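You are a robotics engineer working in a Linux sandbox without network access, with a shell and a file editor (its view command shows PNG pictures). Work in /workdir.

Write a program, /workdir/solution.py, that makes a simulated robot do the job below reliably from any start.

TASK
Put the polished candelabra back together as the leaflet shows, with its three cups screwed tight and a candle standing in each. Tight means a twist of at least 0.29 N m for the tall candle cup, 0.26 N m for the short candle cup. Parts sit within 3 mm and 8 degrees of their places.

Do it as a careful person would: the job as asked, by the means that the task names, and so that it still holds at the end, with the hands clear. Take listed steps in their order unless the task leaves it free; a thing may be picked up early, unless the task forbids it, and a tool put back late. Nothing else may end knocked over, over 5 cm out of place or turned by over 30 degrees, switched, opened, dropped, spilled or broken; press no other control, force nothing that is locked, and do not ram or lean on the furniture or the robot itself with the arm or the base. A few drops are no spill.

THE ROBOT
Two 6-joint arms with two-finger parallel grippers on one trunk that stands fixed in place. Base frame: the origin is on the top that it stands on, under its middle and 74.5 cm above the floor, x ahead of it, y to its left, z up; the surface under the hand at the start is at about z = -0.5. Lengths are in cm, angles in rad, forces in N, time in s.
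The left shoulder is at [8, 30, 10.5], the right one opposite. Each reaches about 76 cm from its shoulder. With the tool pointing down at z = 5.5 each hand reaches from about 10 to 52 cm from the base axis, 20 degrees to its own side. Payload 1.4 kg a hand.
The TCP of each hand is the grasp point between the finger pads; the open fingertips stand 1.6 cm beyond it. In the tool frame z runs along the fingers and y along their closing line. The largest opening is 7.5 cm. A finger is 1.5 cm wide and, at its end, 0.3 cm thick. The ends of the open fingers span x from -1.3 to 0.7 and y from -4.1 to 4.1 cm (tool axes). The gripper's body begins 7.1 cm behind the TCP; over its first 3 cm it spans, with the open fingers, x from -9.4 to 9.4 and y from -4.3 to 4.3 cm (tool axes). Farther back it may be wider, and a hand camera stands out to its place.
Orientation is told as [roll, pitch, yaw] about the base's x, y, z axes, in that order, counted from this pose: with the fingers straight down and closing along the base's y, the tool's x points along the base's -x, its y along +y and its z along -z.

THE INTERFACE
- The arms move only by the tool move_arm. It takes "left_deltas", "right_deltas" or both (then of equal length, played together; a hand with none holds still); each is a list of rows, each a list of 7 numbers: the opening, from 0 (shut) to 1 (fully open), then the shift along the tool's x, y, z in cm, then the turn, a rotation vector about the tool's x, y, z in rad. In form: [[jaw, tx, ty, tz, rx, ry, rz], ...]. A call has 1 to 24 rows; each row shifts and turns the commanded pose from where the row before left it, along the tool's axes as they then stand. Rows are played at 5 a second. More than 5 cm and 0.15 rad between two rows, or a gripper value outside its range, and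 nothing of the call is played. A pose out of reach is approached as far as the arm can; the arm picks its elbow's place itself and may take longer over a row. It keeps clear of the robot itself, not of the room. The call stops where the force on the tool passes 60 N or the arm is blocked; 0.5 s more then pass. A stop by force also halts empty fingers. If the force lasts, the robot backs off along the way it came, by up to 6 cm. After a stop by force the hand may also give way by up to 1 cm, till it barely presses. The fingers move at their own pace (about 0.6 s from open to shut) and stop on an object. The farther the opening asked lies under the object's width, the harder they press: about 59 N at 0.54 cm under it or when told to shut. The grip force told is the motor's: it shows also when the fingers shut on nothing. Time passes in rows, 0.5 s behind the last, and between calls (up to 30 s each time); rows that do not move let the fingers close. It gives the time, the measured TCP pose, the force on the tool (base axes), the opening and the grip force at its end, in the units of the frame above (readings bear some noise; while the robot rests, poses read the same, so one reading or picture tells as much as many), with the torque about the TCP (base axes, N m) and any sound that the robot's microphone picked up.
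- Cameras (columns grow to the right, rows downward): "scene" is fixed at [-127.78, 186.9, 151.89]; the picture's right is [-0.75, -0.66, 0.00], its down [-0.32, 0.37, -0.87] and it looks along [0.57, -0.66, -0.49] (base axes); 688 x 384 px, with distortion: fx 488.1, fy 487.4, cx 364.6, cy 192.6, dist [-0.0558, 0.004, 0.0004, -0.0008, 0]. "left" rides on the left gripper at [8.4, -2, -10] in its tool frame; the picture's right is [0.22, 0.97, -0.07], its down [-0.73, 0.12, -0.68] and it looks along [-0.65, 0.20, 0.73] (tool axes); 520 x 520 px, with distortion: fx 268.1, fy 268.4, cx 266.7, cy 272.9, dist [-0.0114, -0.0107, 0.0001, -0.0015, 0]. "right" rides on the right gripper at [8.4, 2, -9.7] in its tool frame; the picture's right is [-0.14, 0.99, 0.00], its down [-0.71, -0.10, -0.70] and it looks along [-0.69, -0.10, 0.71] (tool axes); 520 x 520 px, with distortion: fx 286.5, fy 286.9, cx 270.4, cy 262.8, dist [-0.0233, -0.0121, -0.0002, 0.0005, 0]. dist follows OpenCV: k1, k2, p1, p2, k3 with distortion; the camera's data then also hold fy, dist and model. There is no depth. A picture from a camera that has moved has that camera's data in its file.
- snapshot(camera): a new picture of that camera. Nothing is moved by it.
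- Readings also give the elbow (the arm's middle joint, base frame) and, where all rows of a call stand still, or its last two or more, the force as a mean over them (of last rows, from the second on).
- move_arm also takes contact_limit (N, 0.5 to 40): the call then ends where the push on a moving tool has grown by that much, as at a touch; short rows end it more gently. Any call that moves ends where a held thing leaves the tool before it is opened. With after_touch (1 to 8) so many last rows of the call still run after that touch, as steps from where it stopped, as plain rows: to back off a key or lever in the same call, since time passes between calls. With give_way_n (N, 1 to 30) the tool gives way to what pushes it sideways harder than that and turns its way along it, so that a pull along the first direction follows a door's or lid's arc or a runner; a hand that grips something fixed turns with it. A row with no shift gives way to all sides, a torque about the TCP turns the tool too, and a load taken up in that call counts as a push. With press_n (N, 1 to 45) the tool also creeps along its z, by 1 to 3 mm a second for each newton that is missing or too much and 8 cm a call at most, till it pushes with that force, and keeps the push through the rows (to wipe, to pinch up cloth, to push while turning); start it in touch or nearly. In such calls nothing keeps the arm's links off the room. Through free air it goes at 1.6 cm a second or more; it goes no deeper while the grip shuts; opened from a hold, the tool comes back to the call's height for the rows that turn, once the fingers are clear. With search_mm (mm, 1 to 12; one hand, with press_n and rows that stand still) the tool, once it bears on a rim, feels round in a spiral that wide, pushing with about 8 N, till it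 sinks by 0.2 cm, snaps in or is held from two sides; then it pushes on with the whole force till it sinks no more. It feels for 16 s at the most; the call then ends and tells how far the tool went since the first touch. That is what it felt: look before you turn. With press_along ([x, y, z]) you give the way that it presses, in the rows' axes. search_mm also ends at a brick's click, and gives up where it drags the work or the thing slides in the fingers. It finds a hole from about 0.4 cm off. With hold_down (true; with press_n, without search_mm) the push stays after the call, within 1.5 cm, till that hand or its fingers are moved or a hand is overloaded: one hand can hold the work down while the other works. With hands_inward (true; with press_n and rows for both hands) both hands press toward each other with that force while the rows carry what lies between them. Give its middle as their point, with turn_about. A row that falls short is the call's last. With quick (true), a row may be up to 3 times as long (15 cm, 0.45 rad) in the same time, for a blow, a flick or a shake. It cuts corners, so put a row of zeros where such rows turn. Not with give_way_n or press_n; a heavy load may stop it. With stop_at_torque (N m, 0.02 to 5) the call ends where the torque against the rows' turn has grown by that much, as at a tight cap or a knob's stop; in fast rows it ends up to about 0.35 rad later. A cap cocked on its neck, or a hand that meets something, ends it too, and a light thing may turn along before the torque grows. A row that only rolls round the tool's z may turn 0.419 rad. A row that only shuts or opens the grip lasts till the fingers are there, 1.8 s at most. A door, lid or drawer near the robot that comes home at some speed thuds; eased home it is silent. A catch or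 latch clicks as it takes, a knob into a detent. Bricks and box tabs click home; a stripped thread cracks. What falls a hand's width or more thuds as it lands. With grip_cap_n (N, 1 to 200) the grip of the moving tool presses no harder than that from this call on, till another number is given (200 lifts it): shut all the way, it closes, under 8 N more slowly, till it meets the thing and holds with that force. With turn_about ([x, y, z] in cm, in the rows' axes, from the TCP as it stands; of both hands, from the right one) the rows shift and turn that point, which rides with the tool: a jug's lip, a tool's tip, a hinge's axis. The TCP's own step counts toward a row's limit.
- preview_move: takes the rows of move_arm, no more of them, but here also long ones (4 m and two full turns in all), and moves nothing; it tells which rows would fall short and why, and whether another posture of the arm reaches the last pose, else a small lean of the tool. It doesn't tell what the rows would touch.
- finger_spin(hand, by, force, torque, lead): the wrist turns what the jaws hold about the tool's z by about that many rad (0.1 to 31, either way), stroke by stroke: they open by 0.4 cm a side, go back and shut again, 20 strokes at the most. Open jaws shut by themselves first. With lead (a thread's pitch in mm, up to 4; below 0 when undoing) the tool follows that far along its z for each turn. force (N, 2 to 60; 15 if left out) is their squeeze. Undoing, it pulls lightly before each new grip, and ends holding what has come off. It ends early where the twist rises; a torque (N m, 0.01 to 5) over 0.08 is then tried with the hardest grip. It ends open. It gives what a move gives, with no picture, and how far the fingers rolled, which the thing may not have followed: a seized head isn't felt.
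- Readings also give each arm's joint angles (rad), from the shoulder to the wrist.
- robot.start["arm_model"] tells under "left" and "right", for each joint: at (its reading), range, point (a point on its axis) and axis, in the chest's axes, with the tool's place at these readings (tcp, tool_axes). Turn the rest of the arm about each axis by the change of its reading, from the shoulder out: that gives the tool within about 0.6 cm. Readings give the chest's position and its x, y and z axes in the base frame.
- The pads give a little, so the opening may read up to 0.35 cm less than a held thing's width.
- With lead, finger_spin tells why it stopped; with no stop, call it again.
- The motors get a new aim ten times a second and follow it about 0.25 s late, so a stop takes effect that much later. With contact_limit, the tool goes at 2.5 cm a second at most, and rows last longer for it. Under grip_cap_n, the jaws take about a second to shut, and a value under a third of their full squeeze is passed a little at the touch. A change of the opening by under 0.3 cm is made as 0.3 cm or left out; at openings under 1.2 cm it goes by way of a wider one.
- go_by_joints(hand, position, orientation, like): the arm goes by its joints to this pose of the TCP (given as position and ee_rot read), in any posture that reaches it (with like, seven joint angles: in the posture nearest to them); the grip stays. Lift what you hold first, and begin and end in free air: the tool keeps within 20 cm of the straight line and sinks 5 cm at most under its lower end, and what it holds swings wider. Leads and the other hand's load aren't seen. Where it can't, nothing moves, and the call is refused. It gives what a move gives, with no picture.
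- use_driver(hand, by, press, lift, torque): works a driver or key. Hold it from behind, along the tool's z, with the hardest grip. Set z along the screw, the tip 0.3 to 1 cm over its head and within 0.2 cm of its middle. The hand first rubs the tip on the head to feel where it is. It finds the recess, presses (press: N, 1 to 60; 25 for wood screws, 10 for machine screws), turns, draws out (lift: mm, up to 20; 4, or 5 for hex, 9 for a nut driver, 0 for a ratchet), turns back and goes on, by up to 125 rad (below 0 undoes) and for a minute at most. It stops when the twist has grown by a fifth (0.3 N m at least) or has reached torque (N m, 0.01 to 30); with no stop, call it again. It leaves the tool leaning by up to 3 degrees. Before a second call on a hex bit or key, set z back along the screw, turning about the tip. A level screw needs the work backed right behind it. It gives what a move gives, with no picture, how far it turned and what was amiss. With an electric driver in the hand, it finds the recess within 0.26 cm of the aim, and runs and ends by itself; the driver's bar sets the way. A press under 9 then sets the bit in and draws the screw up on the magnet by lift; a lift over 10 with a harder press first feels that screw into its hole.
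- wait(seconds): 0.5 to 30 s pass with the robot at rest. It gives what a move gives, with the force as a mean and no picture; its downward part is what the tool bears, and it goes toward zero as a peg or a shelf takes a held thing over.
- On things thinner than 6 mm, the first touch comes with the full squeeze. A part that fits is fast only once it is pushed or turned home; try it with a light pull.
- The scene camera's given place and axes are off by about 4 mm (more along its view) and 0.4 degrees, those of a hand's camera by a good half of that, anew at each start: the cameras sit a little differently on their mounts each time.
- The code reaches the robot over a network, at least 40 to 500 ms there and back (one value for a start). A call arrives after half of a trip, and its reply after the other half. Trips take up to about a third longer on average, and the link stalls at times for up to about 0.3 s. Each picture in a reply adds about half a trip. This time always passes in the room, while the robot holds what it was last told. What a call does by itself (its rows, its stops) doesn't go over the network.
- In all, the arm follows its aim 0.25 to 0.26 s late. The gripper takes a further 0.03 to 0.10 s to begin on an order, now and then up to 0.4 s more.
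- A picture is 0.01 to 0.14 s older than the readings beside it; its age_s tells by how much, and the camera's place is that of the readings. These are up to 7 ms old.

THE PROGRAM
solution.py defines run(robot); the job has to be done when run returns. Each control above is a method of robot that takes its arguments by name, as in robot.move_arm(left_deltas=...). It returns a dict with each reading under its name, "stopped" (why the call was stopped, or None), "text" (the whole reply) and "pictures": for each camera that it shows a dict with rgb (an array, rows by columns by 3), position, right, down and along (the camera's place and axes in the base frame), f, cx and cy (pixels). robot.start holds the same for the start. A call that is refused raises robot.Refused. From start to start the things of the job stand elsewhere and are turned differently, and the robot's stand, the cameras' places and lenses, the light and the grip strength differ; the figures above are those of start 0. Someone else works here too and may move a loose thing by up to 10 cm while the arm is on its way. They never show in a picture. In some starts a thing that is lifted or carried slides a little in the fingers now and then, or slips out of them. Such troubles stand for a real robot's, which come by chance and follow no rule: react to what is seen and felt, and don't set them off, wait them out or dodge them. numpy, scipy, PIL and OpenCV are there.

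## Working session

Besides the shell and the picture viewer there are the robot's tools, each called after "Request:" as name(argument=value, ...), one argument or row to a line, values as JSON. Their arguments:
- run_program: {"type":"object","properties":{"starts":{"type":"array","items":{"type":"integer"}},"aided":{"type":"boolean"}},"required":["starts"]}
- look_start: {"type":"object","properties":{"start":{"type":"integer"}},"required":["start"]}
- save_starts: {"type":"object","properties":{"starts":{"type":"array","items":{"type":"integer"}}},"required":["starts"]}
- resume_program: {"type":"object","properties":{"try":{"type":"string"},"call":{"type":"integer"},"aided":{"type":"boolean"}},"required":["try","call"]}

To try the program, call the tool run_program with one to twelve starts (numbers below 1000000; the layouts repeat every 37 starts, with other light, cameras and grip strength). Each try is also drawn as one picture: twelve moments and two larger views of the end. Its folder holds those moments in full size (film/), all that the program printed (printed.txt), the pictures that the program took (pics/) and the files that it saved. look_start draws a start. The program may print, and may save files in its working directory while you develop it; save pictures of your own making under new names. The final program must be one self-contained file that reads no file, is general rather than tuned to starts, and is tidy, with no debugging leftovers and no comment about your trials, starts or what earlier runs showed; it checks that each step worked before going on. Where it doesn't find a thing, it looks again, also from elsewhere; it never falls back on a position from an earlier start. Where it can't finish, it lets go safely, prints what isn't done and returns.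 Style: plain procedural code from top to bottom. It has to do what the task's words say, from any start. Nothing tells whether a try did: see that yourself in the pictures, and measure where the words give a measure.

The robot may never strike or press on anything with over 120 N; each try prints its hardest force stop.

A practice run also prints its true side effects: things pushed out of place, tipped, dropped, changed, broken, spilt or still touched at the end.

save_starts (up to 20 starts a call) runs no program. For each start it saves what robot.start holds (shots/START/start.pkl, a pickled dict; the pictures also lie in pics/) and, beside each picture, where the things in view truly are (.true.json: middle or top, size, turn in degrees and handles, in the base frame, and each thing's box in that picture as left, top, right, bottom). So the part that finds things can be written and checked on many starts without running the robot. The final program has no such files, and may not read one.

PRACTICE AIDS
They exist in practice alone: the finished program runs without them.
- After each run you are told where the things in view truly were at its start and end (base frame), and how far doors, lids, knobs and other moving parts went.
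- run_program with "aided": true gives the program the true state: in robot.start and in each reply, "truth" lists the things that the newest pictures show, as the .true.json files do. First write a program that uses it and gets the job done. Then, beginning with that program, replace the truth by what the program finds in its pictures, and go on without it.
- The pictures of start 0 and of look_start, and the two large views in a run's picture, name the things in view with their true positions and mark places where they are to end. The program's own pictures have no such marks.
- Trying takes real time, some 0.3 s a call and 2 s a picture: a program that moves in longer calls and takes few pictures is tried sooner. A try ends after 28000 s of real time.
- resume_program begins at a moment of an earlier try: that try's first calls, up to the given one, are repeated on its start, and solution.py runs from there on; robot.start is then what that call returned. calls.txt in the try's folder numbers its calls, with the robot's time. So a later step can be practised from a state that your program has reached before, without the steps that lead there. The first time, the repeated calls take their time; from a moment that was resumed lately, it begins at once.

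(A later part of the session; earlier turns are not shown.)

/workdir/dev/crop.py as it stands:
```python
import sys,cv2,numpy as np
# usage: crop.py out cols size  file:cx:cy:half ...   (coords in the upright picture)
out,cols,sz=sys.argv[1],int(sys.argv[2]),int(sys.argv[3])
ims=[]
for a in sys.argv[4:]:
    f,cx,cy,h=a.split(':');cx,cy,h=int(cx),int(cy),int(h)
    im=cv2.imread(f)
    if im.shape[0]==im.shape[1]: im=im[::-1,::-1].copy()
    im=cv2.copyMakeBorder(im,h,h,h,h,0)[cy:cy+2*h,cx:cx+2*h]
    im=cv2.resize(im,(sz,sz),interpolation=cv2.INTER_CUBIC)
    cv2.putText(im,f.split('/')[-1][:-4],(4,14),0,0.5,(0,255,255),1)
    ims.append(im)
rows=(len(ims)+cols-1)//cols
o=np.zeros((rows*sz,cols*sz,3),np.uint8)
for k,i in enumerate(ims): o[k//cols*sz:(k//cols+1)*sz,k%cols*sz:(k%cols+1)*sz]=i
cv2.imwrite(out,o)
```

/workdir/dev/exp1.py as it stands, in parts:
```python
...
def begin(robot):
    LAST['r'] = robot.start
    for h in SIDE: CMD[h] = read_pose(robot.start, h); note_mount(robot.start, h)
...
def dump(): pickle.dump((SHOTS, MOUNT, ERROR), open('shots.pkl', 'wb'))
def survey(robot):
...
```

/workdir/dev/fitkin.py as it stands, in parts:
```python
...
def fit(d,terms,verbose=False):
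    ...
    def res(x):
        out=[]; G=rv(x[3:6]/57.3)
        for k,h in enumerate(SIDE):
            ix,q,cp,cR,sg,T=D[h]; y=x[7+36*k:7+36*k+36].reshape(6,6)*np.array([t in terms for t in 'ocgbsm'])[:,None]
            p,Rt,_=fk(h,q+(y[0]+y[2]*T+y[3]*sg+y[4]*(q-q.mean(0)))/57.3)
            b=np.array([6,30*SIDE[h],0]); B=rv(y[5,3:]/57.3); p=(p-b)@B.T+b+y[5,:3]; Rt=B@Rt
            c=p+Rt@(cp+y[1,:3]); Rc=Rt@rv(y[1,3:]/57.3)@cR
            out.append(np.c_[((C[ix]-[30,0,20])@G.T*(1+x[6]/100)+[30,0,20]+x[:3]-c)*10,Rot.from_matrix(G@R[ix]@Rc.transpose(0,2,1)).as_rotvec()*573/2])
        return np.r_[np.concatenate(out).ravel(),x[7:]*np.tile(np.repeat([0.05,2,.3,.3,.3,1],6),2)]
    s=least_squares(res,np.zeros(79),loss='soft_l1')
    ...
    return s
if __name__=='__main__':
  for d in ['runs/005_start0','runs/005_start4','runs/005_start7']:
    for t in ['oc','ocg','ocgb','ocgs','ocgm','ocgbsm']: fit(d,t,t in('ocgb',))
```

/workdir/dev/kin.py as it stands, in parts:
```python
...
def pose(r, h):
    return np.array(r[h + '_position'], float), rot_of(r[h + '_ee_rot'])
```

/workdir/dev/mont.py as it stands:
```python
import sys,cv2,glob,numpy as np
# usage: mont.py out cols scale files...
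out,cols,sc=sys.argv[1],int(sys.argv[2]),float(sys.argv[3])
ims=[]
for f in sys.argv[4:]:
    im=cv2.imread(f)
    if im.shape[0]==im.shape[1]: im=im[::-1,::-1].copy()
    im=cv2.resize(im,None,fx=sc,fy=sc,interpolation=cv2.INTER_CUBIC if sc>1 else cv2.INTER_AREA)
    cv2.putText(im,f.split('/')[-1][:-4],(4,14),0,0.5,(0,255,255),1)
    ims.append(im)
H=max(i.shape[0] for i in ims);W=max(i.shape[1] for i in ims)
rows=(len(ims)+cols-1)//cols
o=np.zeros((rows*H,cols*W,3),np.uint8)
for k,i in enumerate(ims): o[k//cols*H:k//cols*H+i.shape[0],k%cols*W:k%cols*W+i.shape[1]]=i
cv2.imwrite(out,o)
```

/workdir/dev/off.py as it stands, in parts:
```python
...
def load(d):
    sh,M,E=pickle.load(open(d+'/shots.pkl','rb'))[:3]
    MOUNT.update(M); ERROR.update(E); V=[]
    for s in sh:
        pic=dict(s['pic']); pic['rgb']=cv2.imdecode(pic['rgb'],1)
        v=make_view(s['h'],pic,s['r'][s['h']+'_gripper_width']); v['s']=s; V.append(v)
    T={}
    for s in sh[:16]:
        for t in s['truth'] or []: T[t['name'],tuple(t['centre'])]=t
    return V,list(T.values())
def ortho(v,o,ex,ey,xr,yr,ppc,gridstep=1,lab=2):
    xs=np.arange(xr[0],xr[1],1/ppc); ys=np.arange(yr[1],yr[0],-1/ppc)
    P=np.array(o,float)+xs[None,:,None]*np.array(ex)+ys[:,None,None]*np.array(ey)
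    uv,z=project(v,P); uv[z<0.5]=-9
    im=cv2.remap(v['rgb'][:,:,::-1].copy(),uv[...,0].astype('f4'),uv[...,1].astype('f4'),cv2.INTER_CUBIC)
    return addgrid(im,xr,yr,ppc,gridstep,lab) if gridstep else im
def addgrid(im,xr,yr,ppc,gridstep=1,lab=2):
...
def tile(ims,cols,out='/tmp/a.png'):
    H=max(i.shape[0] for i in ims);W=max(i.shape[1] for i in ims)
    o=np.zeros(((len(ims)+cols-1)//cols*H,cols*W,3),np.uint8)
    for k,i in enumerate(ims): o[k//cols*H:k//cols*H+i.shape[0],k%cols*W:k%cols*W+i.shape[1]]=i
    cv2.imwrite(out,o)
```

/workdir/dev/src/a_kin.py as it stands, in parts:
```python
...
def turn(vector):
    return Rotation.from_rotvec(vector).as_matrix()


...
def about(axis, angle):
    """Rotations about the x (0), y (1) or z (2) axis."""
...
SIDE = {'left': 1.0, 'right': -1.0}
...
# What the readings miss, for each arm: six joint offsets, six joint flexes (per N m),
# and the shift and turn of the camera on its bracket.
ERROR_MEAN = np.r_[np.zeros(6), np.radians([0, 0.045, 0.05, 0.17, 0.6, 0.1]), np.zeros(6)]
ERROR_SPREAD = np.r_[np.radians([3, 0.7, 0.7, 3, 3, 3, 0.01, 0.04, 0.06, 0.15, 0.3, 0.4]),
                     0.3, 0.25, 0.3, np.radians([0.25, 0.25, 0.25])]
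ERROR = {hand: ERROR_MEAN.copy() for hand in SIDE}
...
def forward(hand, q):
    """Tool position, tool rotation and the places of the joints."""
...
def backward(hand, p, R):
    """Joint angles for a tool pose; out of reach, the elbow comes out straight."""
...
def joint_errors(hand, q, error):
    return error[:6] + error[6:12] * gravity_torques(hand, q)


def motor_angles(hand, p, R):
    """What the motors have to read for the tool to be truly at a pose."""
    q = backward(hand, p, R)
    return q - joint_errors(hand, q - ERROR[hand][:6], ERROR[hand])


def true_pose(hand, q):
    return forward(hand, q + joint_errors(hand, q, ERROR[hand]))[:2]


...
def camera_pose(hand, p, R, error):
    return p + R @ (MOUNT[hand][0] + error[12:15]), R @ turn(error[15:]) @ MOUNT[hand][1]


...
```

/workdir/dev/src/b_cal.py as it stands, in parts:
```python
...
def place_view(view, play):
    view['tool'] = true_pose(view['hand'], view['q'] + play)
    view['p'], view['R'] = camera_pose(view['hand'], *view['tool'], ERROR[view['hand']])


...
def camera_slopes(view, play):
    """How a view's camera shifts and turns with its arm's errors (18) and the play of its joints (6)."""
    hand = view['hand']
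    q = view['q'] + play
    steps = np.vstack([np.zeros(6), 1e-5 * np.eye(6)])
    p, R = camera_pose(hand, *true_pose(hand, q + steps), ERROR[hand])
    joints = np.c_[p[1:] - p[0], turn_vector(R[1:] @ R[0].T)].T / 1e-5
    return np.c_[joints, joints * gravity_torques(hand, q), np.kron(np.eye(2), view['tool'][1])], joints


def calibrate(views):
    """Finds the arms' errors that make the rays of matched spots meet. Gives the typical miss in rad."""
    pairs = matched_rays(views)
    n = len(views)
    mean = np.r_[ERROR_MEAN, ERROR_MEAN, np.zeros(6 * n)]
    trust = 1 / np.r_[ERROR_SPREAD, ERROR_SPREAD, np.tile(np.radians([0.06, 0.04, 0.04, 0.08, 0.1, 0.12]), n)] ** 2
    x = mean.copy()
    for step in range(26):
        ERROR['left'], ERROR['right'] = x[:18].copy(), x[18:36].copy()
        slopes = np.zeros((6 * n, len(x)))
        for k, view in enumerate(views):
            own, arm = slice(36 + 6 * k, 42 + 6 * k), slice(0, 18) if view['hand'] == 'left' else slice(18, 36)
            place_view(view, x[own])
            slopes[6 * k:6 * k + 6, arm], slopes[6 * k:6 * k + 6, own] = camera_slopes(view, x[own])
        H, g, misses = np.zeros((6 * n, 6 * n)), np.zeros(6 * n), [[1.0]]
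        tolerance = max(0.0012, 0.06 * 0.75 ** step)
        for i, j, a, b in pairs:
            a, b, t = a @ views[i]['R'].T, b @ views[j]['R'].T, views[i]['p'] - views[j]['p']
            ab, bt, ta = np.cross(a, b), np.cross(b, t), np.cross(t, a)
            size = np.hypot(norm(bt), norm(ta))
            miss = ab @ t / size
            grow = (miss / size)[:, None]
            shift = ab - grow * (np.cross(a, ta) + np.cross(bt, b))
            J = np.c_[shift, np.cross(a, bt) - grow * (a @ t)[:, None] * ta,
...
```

View /tmp/a.png

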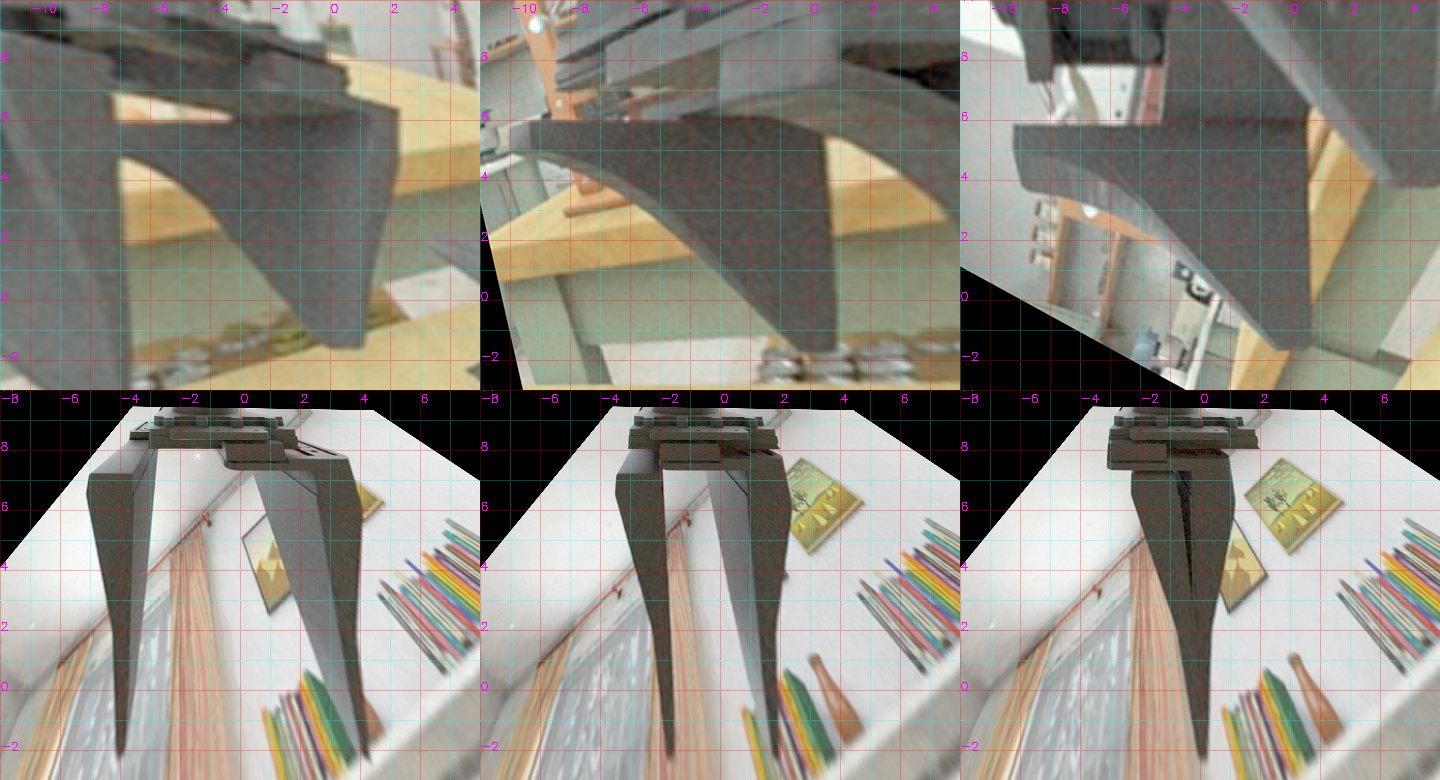

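View /tmp/b.png

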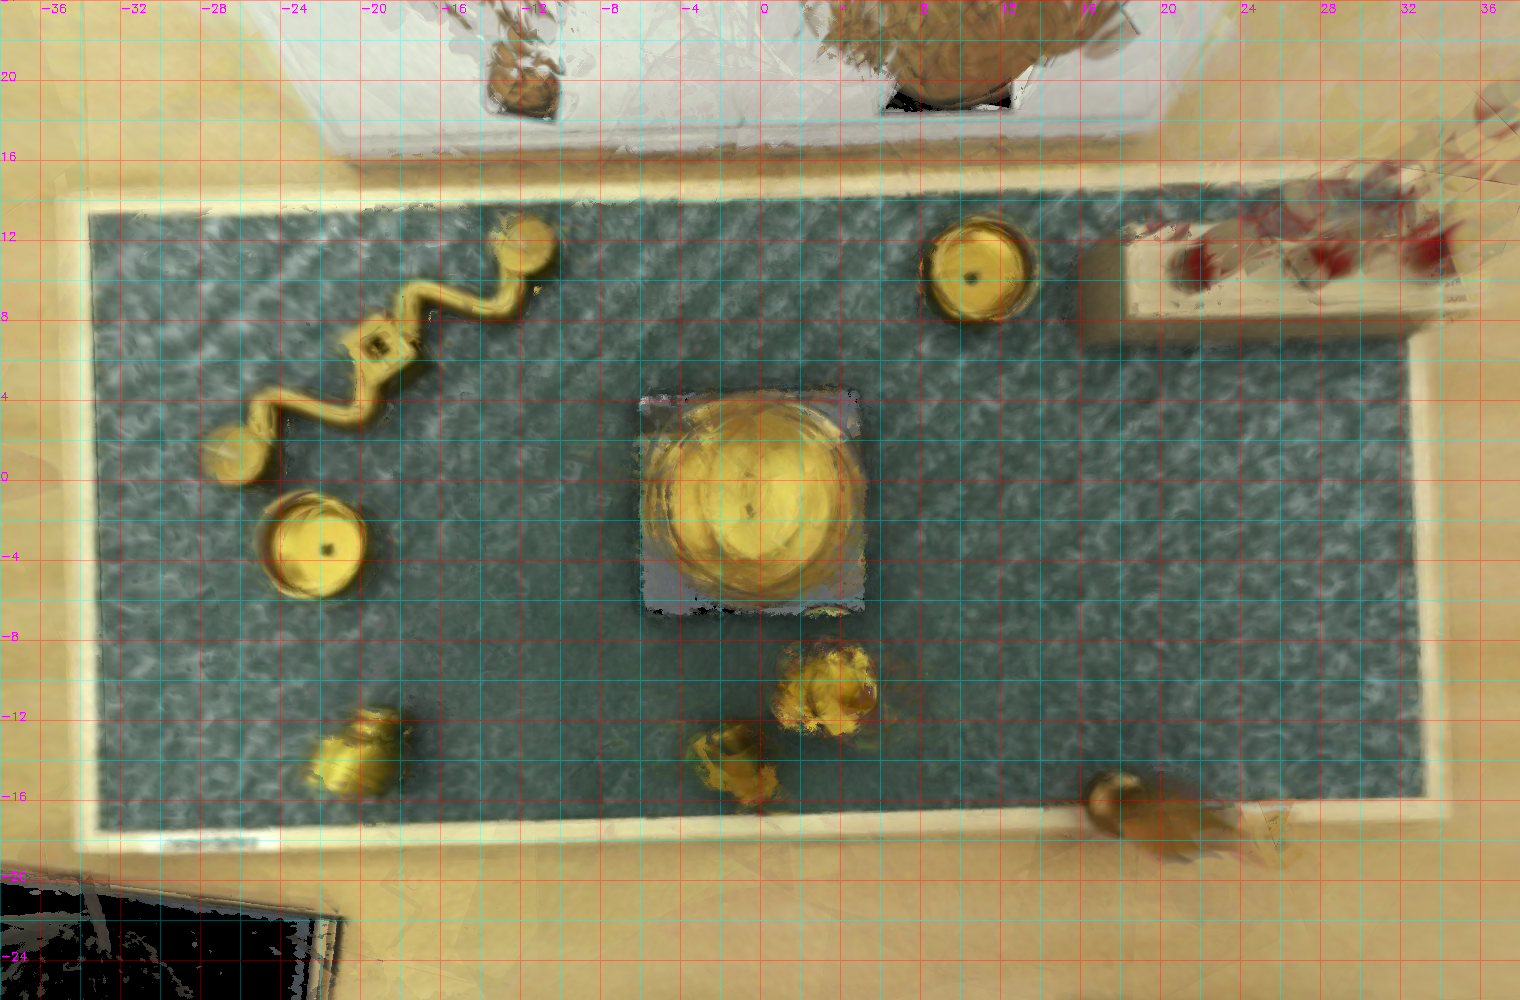

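```bash
cd /workdir; cat > /tmp/t.py <<'E'
import sys; sys.path.insert(0,'dev')
src=open('dev/fitkin.py').read().split("if __name__")[0].replace("B=rv(y[5,3:]/57.3)","B=np.eye(3)").replace("[0.05,2,.3,.3,.3,1]","[0.05,1,.3,.3,.3,.2]")
exec(src)
for d in ['runs/005_start0','runs/005_start4','runs/005_start7']: fit(d,'ocgbm',True)
E
OMP_NUM_THREADS=1 python3 /tmp/t.py
cat > /tmp/t2.py <<'E'
exec(open('dev/off.py').read())
ims=[]
for use in 0,1:
  for d in '5','6':
    V,T=load('runs/006_start'+d)
    for h in SIDE:
        vs=[v for v in V[:16] if v['hand']==h]; v=dict(vs[0]); v['rgb']=(255*(np.mean([x['rgb'] for x in vs],0)/255.)**.7).astype('u1')
        if not use: ERROR[h][12:]=0; place_view(v,np.zeros(6))
        p,R=v['tool']; ims.append(ortho(v,p+R@[0.7,0,0],R[:,1],R@[0,0,-1],(-6.5,6.5),(-3,9),30))
tile(ims,4)
E
python3 /tmp/t2.py
```

```text
runs/005_start0 ocgbm rms mm / 0.2deg [0.55 0.46 0.39 0.45 0.44 0.55]
[-0.18  0.91 -0.26 -0.18  0.61  0.91  0.62]
    o [1.89 0.53 0.26 3.6  0.2  1.85]
    c [ 0.03  0.21 -0.14 -0.1  -0.02 -0.04]
    g [ 0.    0.03 -0.    0.19  0.56  0.17]
    b [-0.05 -0.04 -0.03 -0.01 -0.   -0.02]
    m [ 0.21 -0.08 -0.14  0.    0.    0.  ]
    o [ 1.82  0.16  0.08 -1.47 -0.36 -3.44]
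    c [ 0.29  0.19 -0.46  0.33 -0.04 -0.04]
    g [ 0.    0.05 -0.02  0.16  1.17  0.11]
    b [-0.03 -0.04 -0.08 -0.04 -0.   -0.09]
    m [-0.21  0.08  0.14  0.    0.    0.  ]
runs/005_start4 ocgbm rms mm / 0.2deg [0.58 0.4  0.3  0.39 0.42 0.58]
[-0.38 -0.41 -0.43  0.58  1.99 -0.87  1.14]
    o [-0.92  0.17  0.57 -0.79  0.82  2.65]
    c [ 0.21 -0.11 -0.43 -0.18  0.15  0.03]
    g [-0.    0.05  0.02  0.27  0.65 -0.16]
    b [ 0.02 -0.04 -0.03  0.01  0.03 -0.02]
    m [-0.04  0.24  0.2  -0.   -0.    0.  ]
    o [-1.69  0.35 -1.89  3.69 -2.22  2.46]
    c [ 0.15 -0.11 -0.01  0.01  0.19  0.04]
    g [-0.    0.06  0.3  -0.38  0.66 -0.1 ]
    b [ 0.02 -0.03 -0.01  0.01 -0.01 -0.04]
    m [ 0.04 -0.24 -0.2   0.    0.    0.  ]
runs/005_start7 ocgbm rms mm / 0.2deg [0.57 0.59 0.61 0.5  0.55 0.5 ]
[ 0.06  0.63 -0.23 -0.96 -0.19  1.03 -0.  ]
    o [ 1.74  0.22 -1.08  3.59  1.17 -1.68]
    c [-0.44  0.34  0.12 -0.1   0.17 -0.06]
    g [-0.    0.05  0.14  0.23  0.65 -0.79]
    b [-0.05 -0.03 -0.01  0.02  0.01 -0.04]
    m [ 0.36 -0.03 -0.26 -0.   -0.    0.  ]
    o [ 2.56  0.11  0.13 -2.69  2.72 -3.77]
    c [-0.14  0.16 -0.2   0.25 -0.32 -0.05]
    g [-0.    0.06 -0.02  0.12  0.3  -0.94]
    b [-0.04 -0.02 -0.01  0.04 -0.09 -0.12]
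    m [-0.36  0.03  0.26  0.    0.    0.  ]
```

View /tmp/a.png

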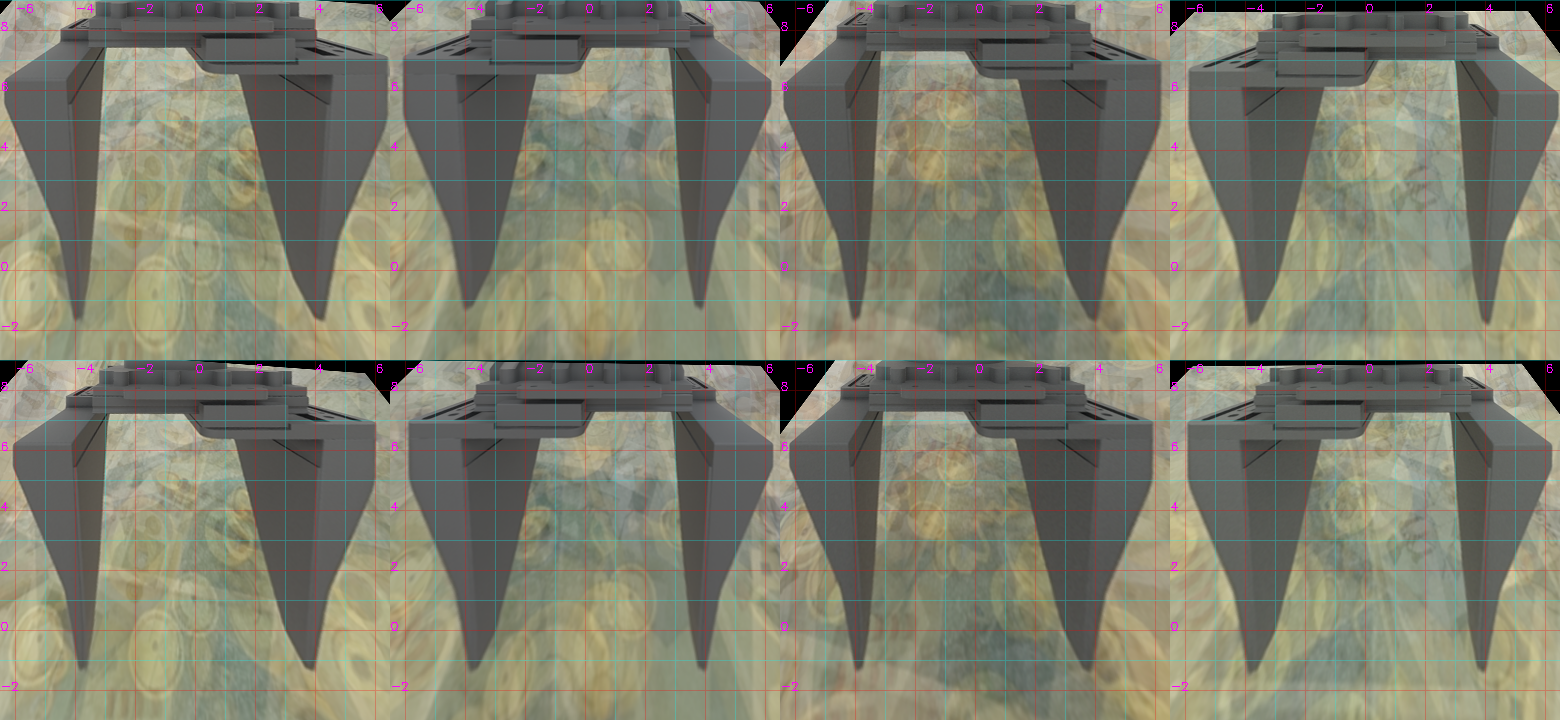

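```bash
cd /workdir; python3 - <<'E'
import re
def sub(f,a,b):
    s=open(f).read(); assert s.count(a)==1,(f,a,s.count(a)); open(f,'w').write(s.replace(a,b))
f='dev/src/a_kin.py'
sub(f,"# and the shift and turn of the camera on its bracket.","# the shift and turn of the camera on its bracket, and a shift of the whole arm.")
sub(f,"np.radians([0, 0.045, 0.05, 0.17, 0.6, 0.1]), np.zeros(6)]","np.radians([0, 0.04, 0.06, 0.22, 0.6, 0.1]), np.zeros(9)]")
sub(f,"0.01, 0.04, 0.06, 0.15, 0.3, 0.4]","0.01, 0.03, 0.05, 0.12, 0.25, 0.4]")
sub(f,"np.radians([0.25, 0.25, 0.25])]","np.radians([0.25, 0.25, 0.25]), 1.5, 1.5, 1.5]")
sub(f,"    q = backward(hand, p, R)\n    return q - joint","    q = backward(hand, p - ERROR[hand][18:], R)\n    return q - joint")
sub(f,"    return forward(hand, q + joint_errors(hand, q, ERROR[hand]))[:2]","    p, R, _ = forward(hand, q + joint_errors(hand, q, ERROR[hand]))\n    return p + ERROR[hand][18:], R")
sub(f,"    q = backward(hand, p, R)\n    both","    q = backward(hand, p - ERROR[hand][18:], R)\n    both")
sub(f,"turn(error[15:])","turn(error[15:18])")
f='dev/src/b_cal.py'
sub(f,"errors (18)","errors (21)")
sub(f,"np.kron(np.eye(2), view['tool'][1])], joints","np.kron(np.eye(2), view['tool'][1]),\n                 np.eye(6, 3)], joints")
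sub(f,"x[:18].copy(), x[18:36].copy()","x[:21].copy(), x[21:42].copy()")
sub(f,"slice(36 + 6 * k, 42 + 6 * k), slice(0, 18) if view['hand'] == 'left' else slice(18, 36)","slice(42 + 6 * k, 48 + 6 * k), slice(0, 21) if view['hand'] == 'left' else slice(21, 42)")
sub(f,"        tolerance = max(","""        for k, view in enumerate(views):
            # The fingertips are never far from where they are read; that ties the pictures to the base frame.
            J = np.c_[np.eye(3), np.cross(np.eye(3), view['tool'][0] - view['p']).T]
            H[6 * k:6 * k + 6, 6 * k:6 * k + 6] = J.T @ J
            g[6 * k:6 * k + 6] = J.T @ (view['tool'][0] - forward(view['hand'], view['q'])[0])
        tolerance = max(""")
f='dev/off.py'
sub(f,"ERROR.update(E); V=[]","ERROR.update({h:np.r_[E[h],0,0,0][:21] for h in E}); V=[]")
E
cat > dev/sub.py <<'E'
def sub(f,a,b):
    f='/workdir/dev/src/'+f if '/' not in f else f
    s=open(f).read(); assert s.count(a)==1,(f,a,s.count(a)); open(f,'w').write(s.replace(a,b))
def subdef(f,name,new):
    import re
    f='/workdir/dev/src/'+f if '/' not in f else f
    s=open(f).read(); m=re.search(r'^def %s\(.*?(?=^\S|\Z)'%name,s[0:].replace('def %s('%name,'def %s('%name),re.S|re.M)
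    i=s.index('def %s('%name); m=re.compile(r'^\S',re.M).search(s,s.index('\n',i)+1); j=m.start() if m else len(s)
    open(f,'w').write(s[:i]+(new.strip('\n')+'\n\n\n' if new.strip() else '')+s[j:])
E
cat dev/src/a_kin.py dev/src/b_cal.py dev/exp1.py > solution.py; cat >> solution.py <<'E'
def run(robot):
    begin(robot)
    survey(robot)
    dump()
E
cat > /tmp/t.py <<'E'
exec(open('dev/off.py').read())
ims=[]
for d in '56':
    V,T=load('runs/006_start'+d); print(calibrate(V[:16])*250)
    for h in SIDE: print(h, np.degrees(ERROR[h][:12]), ERROR[h][12:15], ERROR[h][18:])
    f=[t for t in T if 'foot' in t['name']][0]; Rb=about(2,np.radians(f['yaw'])); o=np.array([*f['centre'][:2],f['foot_top_z'][0]+2.9])
    st=np.array([ortho(v,o,Rb[:,0],Rb[:,1],(-7,7),(-7,7),20,0) for v in V[:16]])
    ims.append(addgrid(np.median(st,0).astype('u1'),(-7,7),(-7,7),20))
    sh,M,E=pickle.load(open('runs/006_start'+d+'/shots.pkl','rb')); pickle.dump((sh,M,ERROR),open('runs/006_start'+d+'/shots.pkl','wb'))
tile(ims,2)
E
python3 /tmp/t.py
```

```text
0.12279162614717114
left [-0.37  0.15 -0.25 -0.91 -0.29  1.65  0.    0.04  0.04  0.26  0.44  0.02] [-0.42  0.04  0.35] [-0.33  0.18  0.4 ]
right [-0.23  0.46  0.09  1.83  0.08 -0.9   0.    0.03  0.05  0.21  0.46  0.22] [-0.12  0.09  0.04] [0.52 0.28 0.38]
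0.13103819595044744
left [ 0.35 -0.01  0.1   3.9  -0.6  -1.86  0.    0.02  0.07  0.22  0.6   0.19] [-0.31  0.03  0.01] [ 0.96 -0.43  0.36]
right [ 0.56 -0.27 -0.12  1.41  1.57 -1.72  0.    0.06  0.08  0.28  0.65  0.17] [-0.13 -0.16 -0.27] [ 0.19 -0.02  0.65]
```

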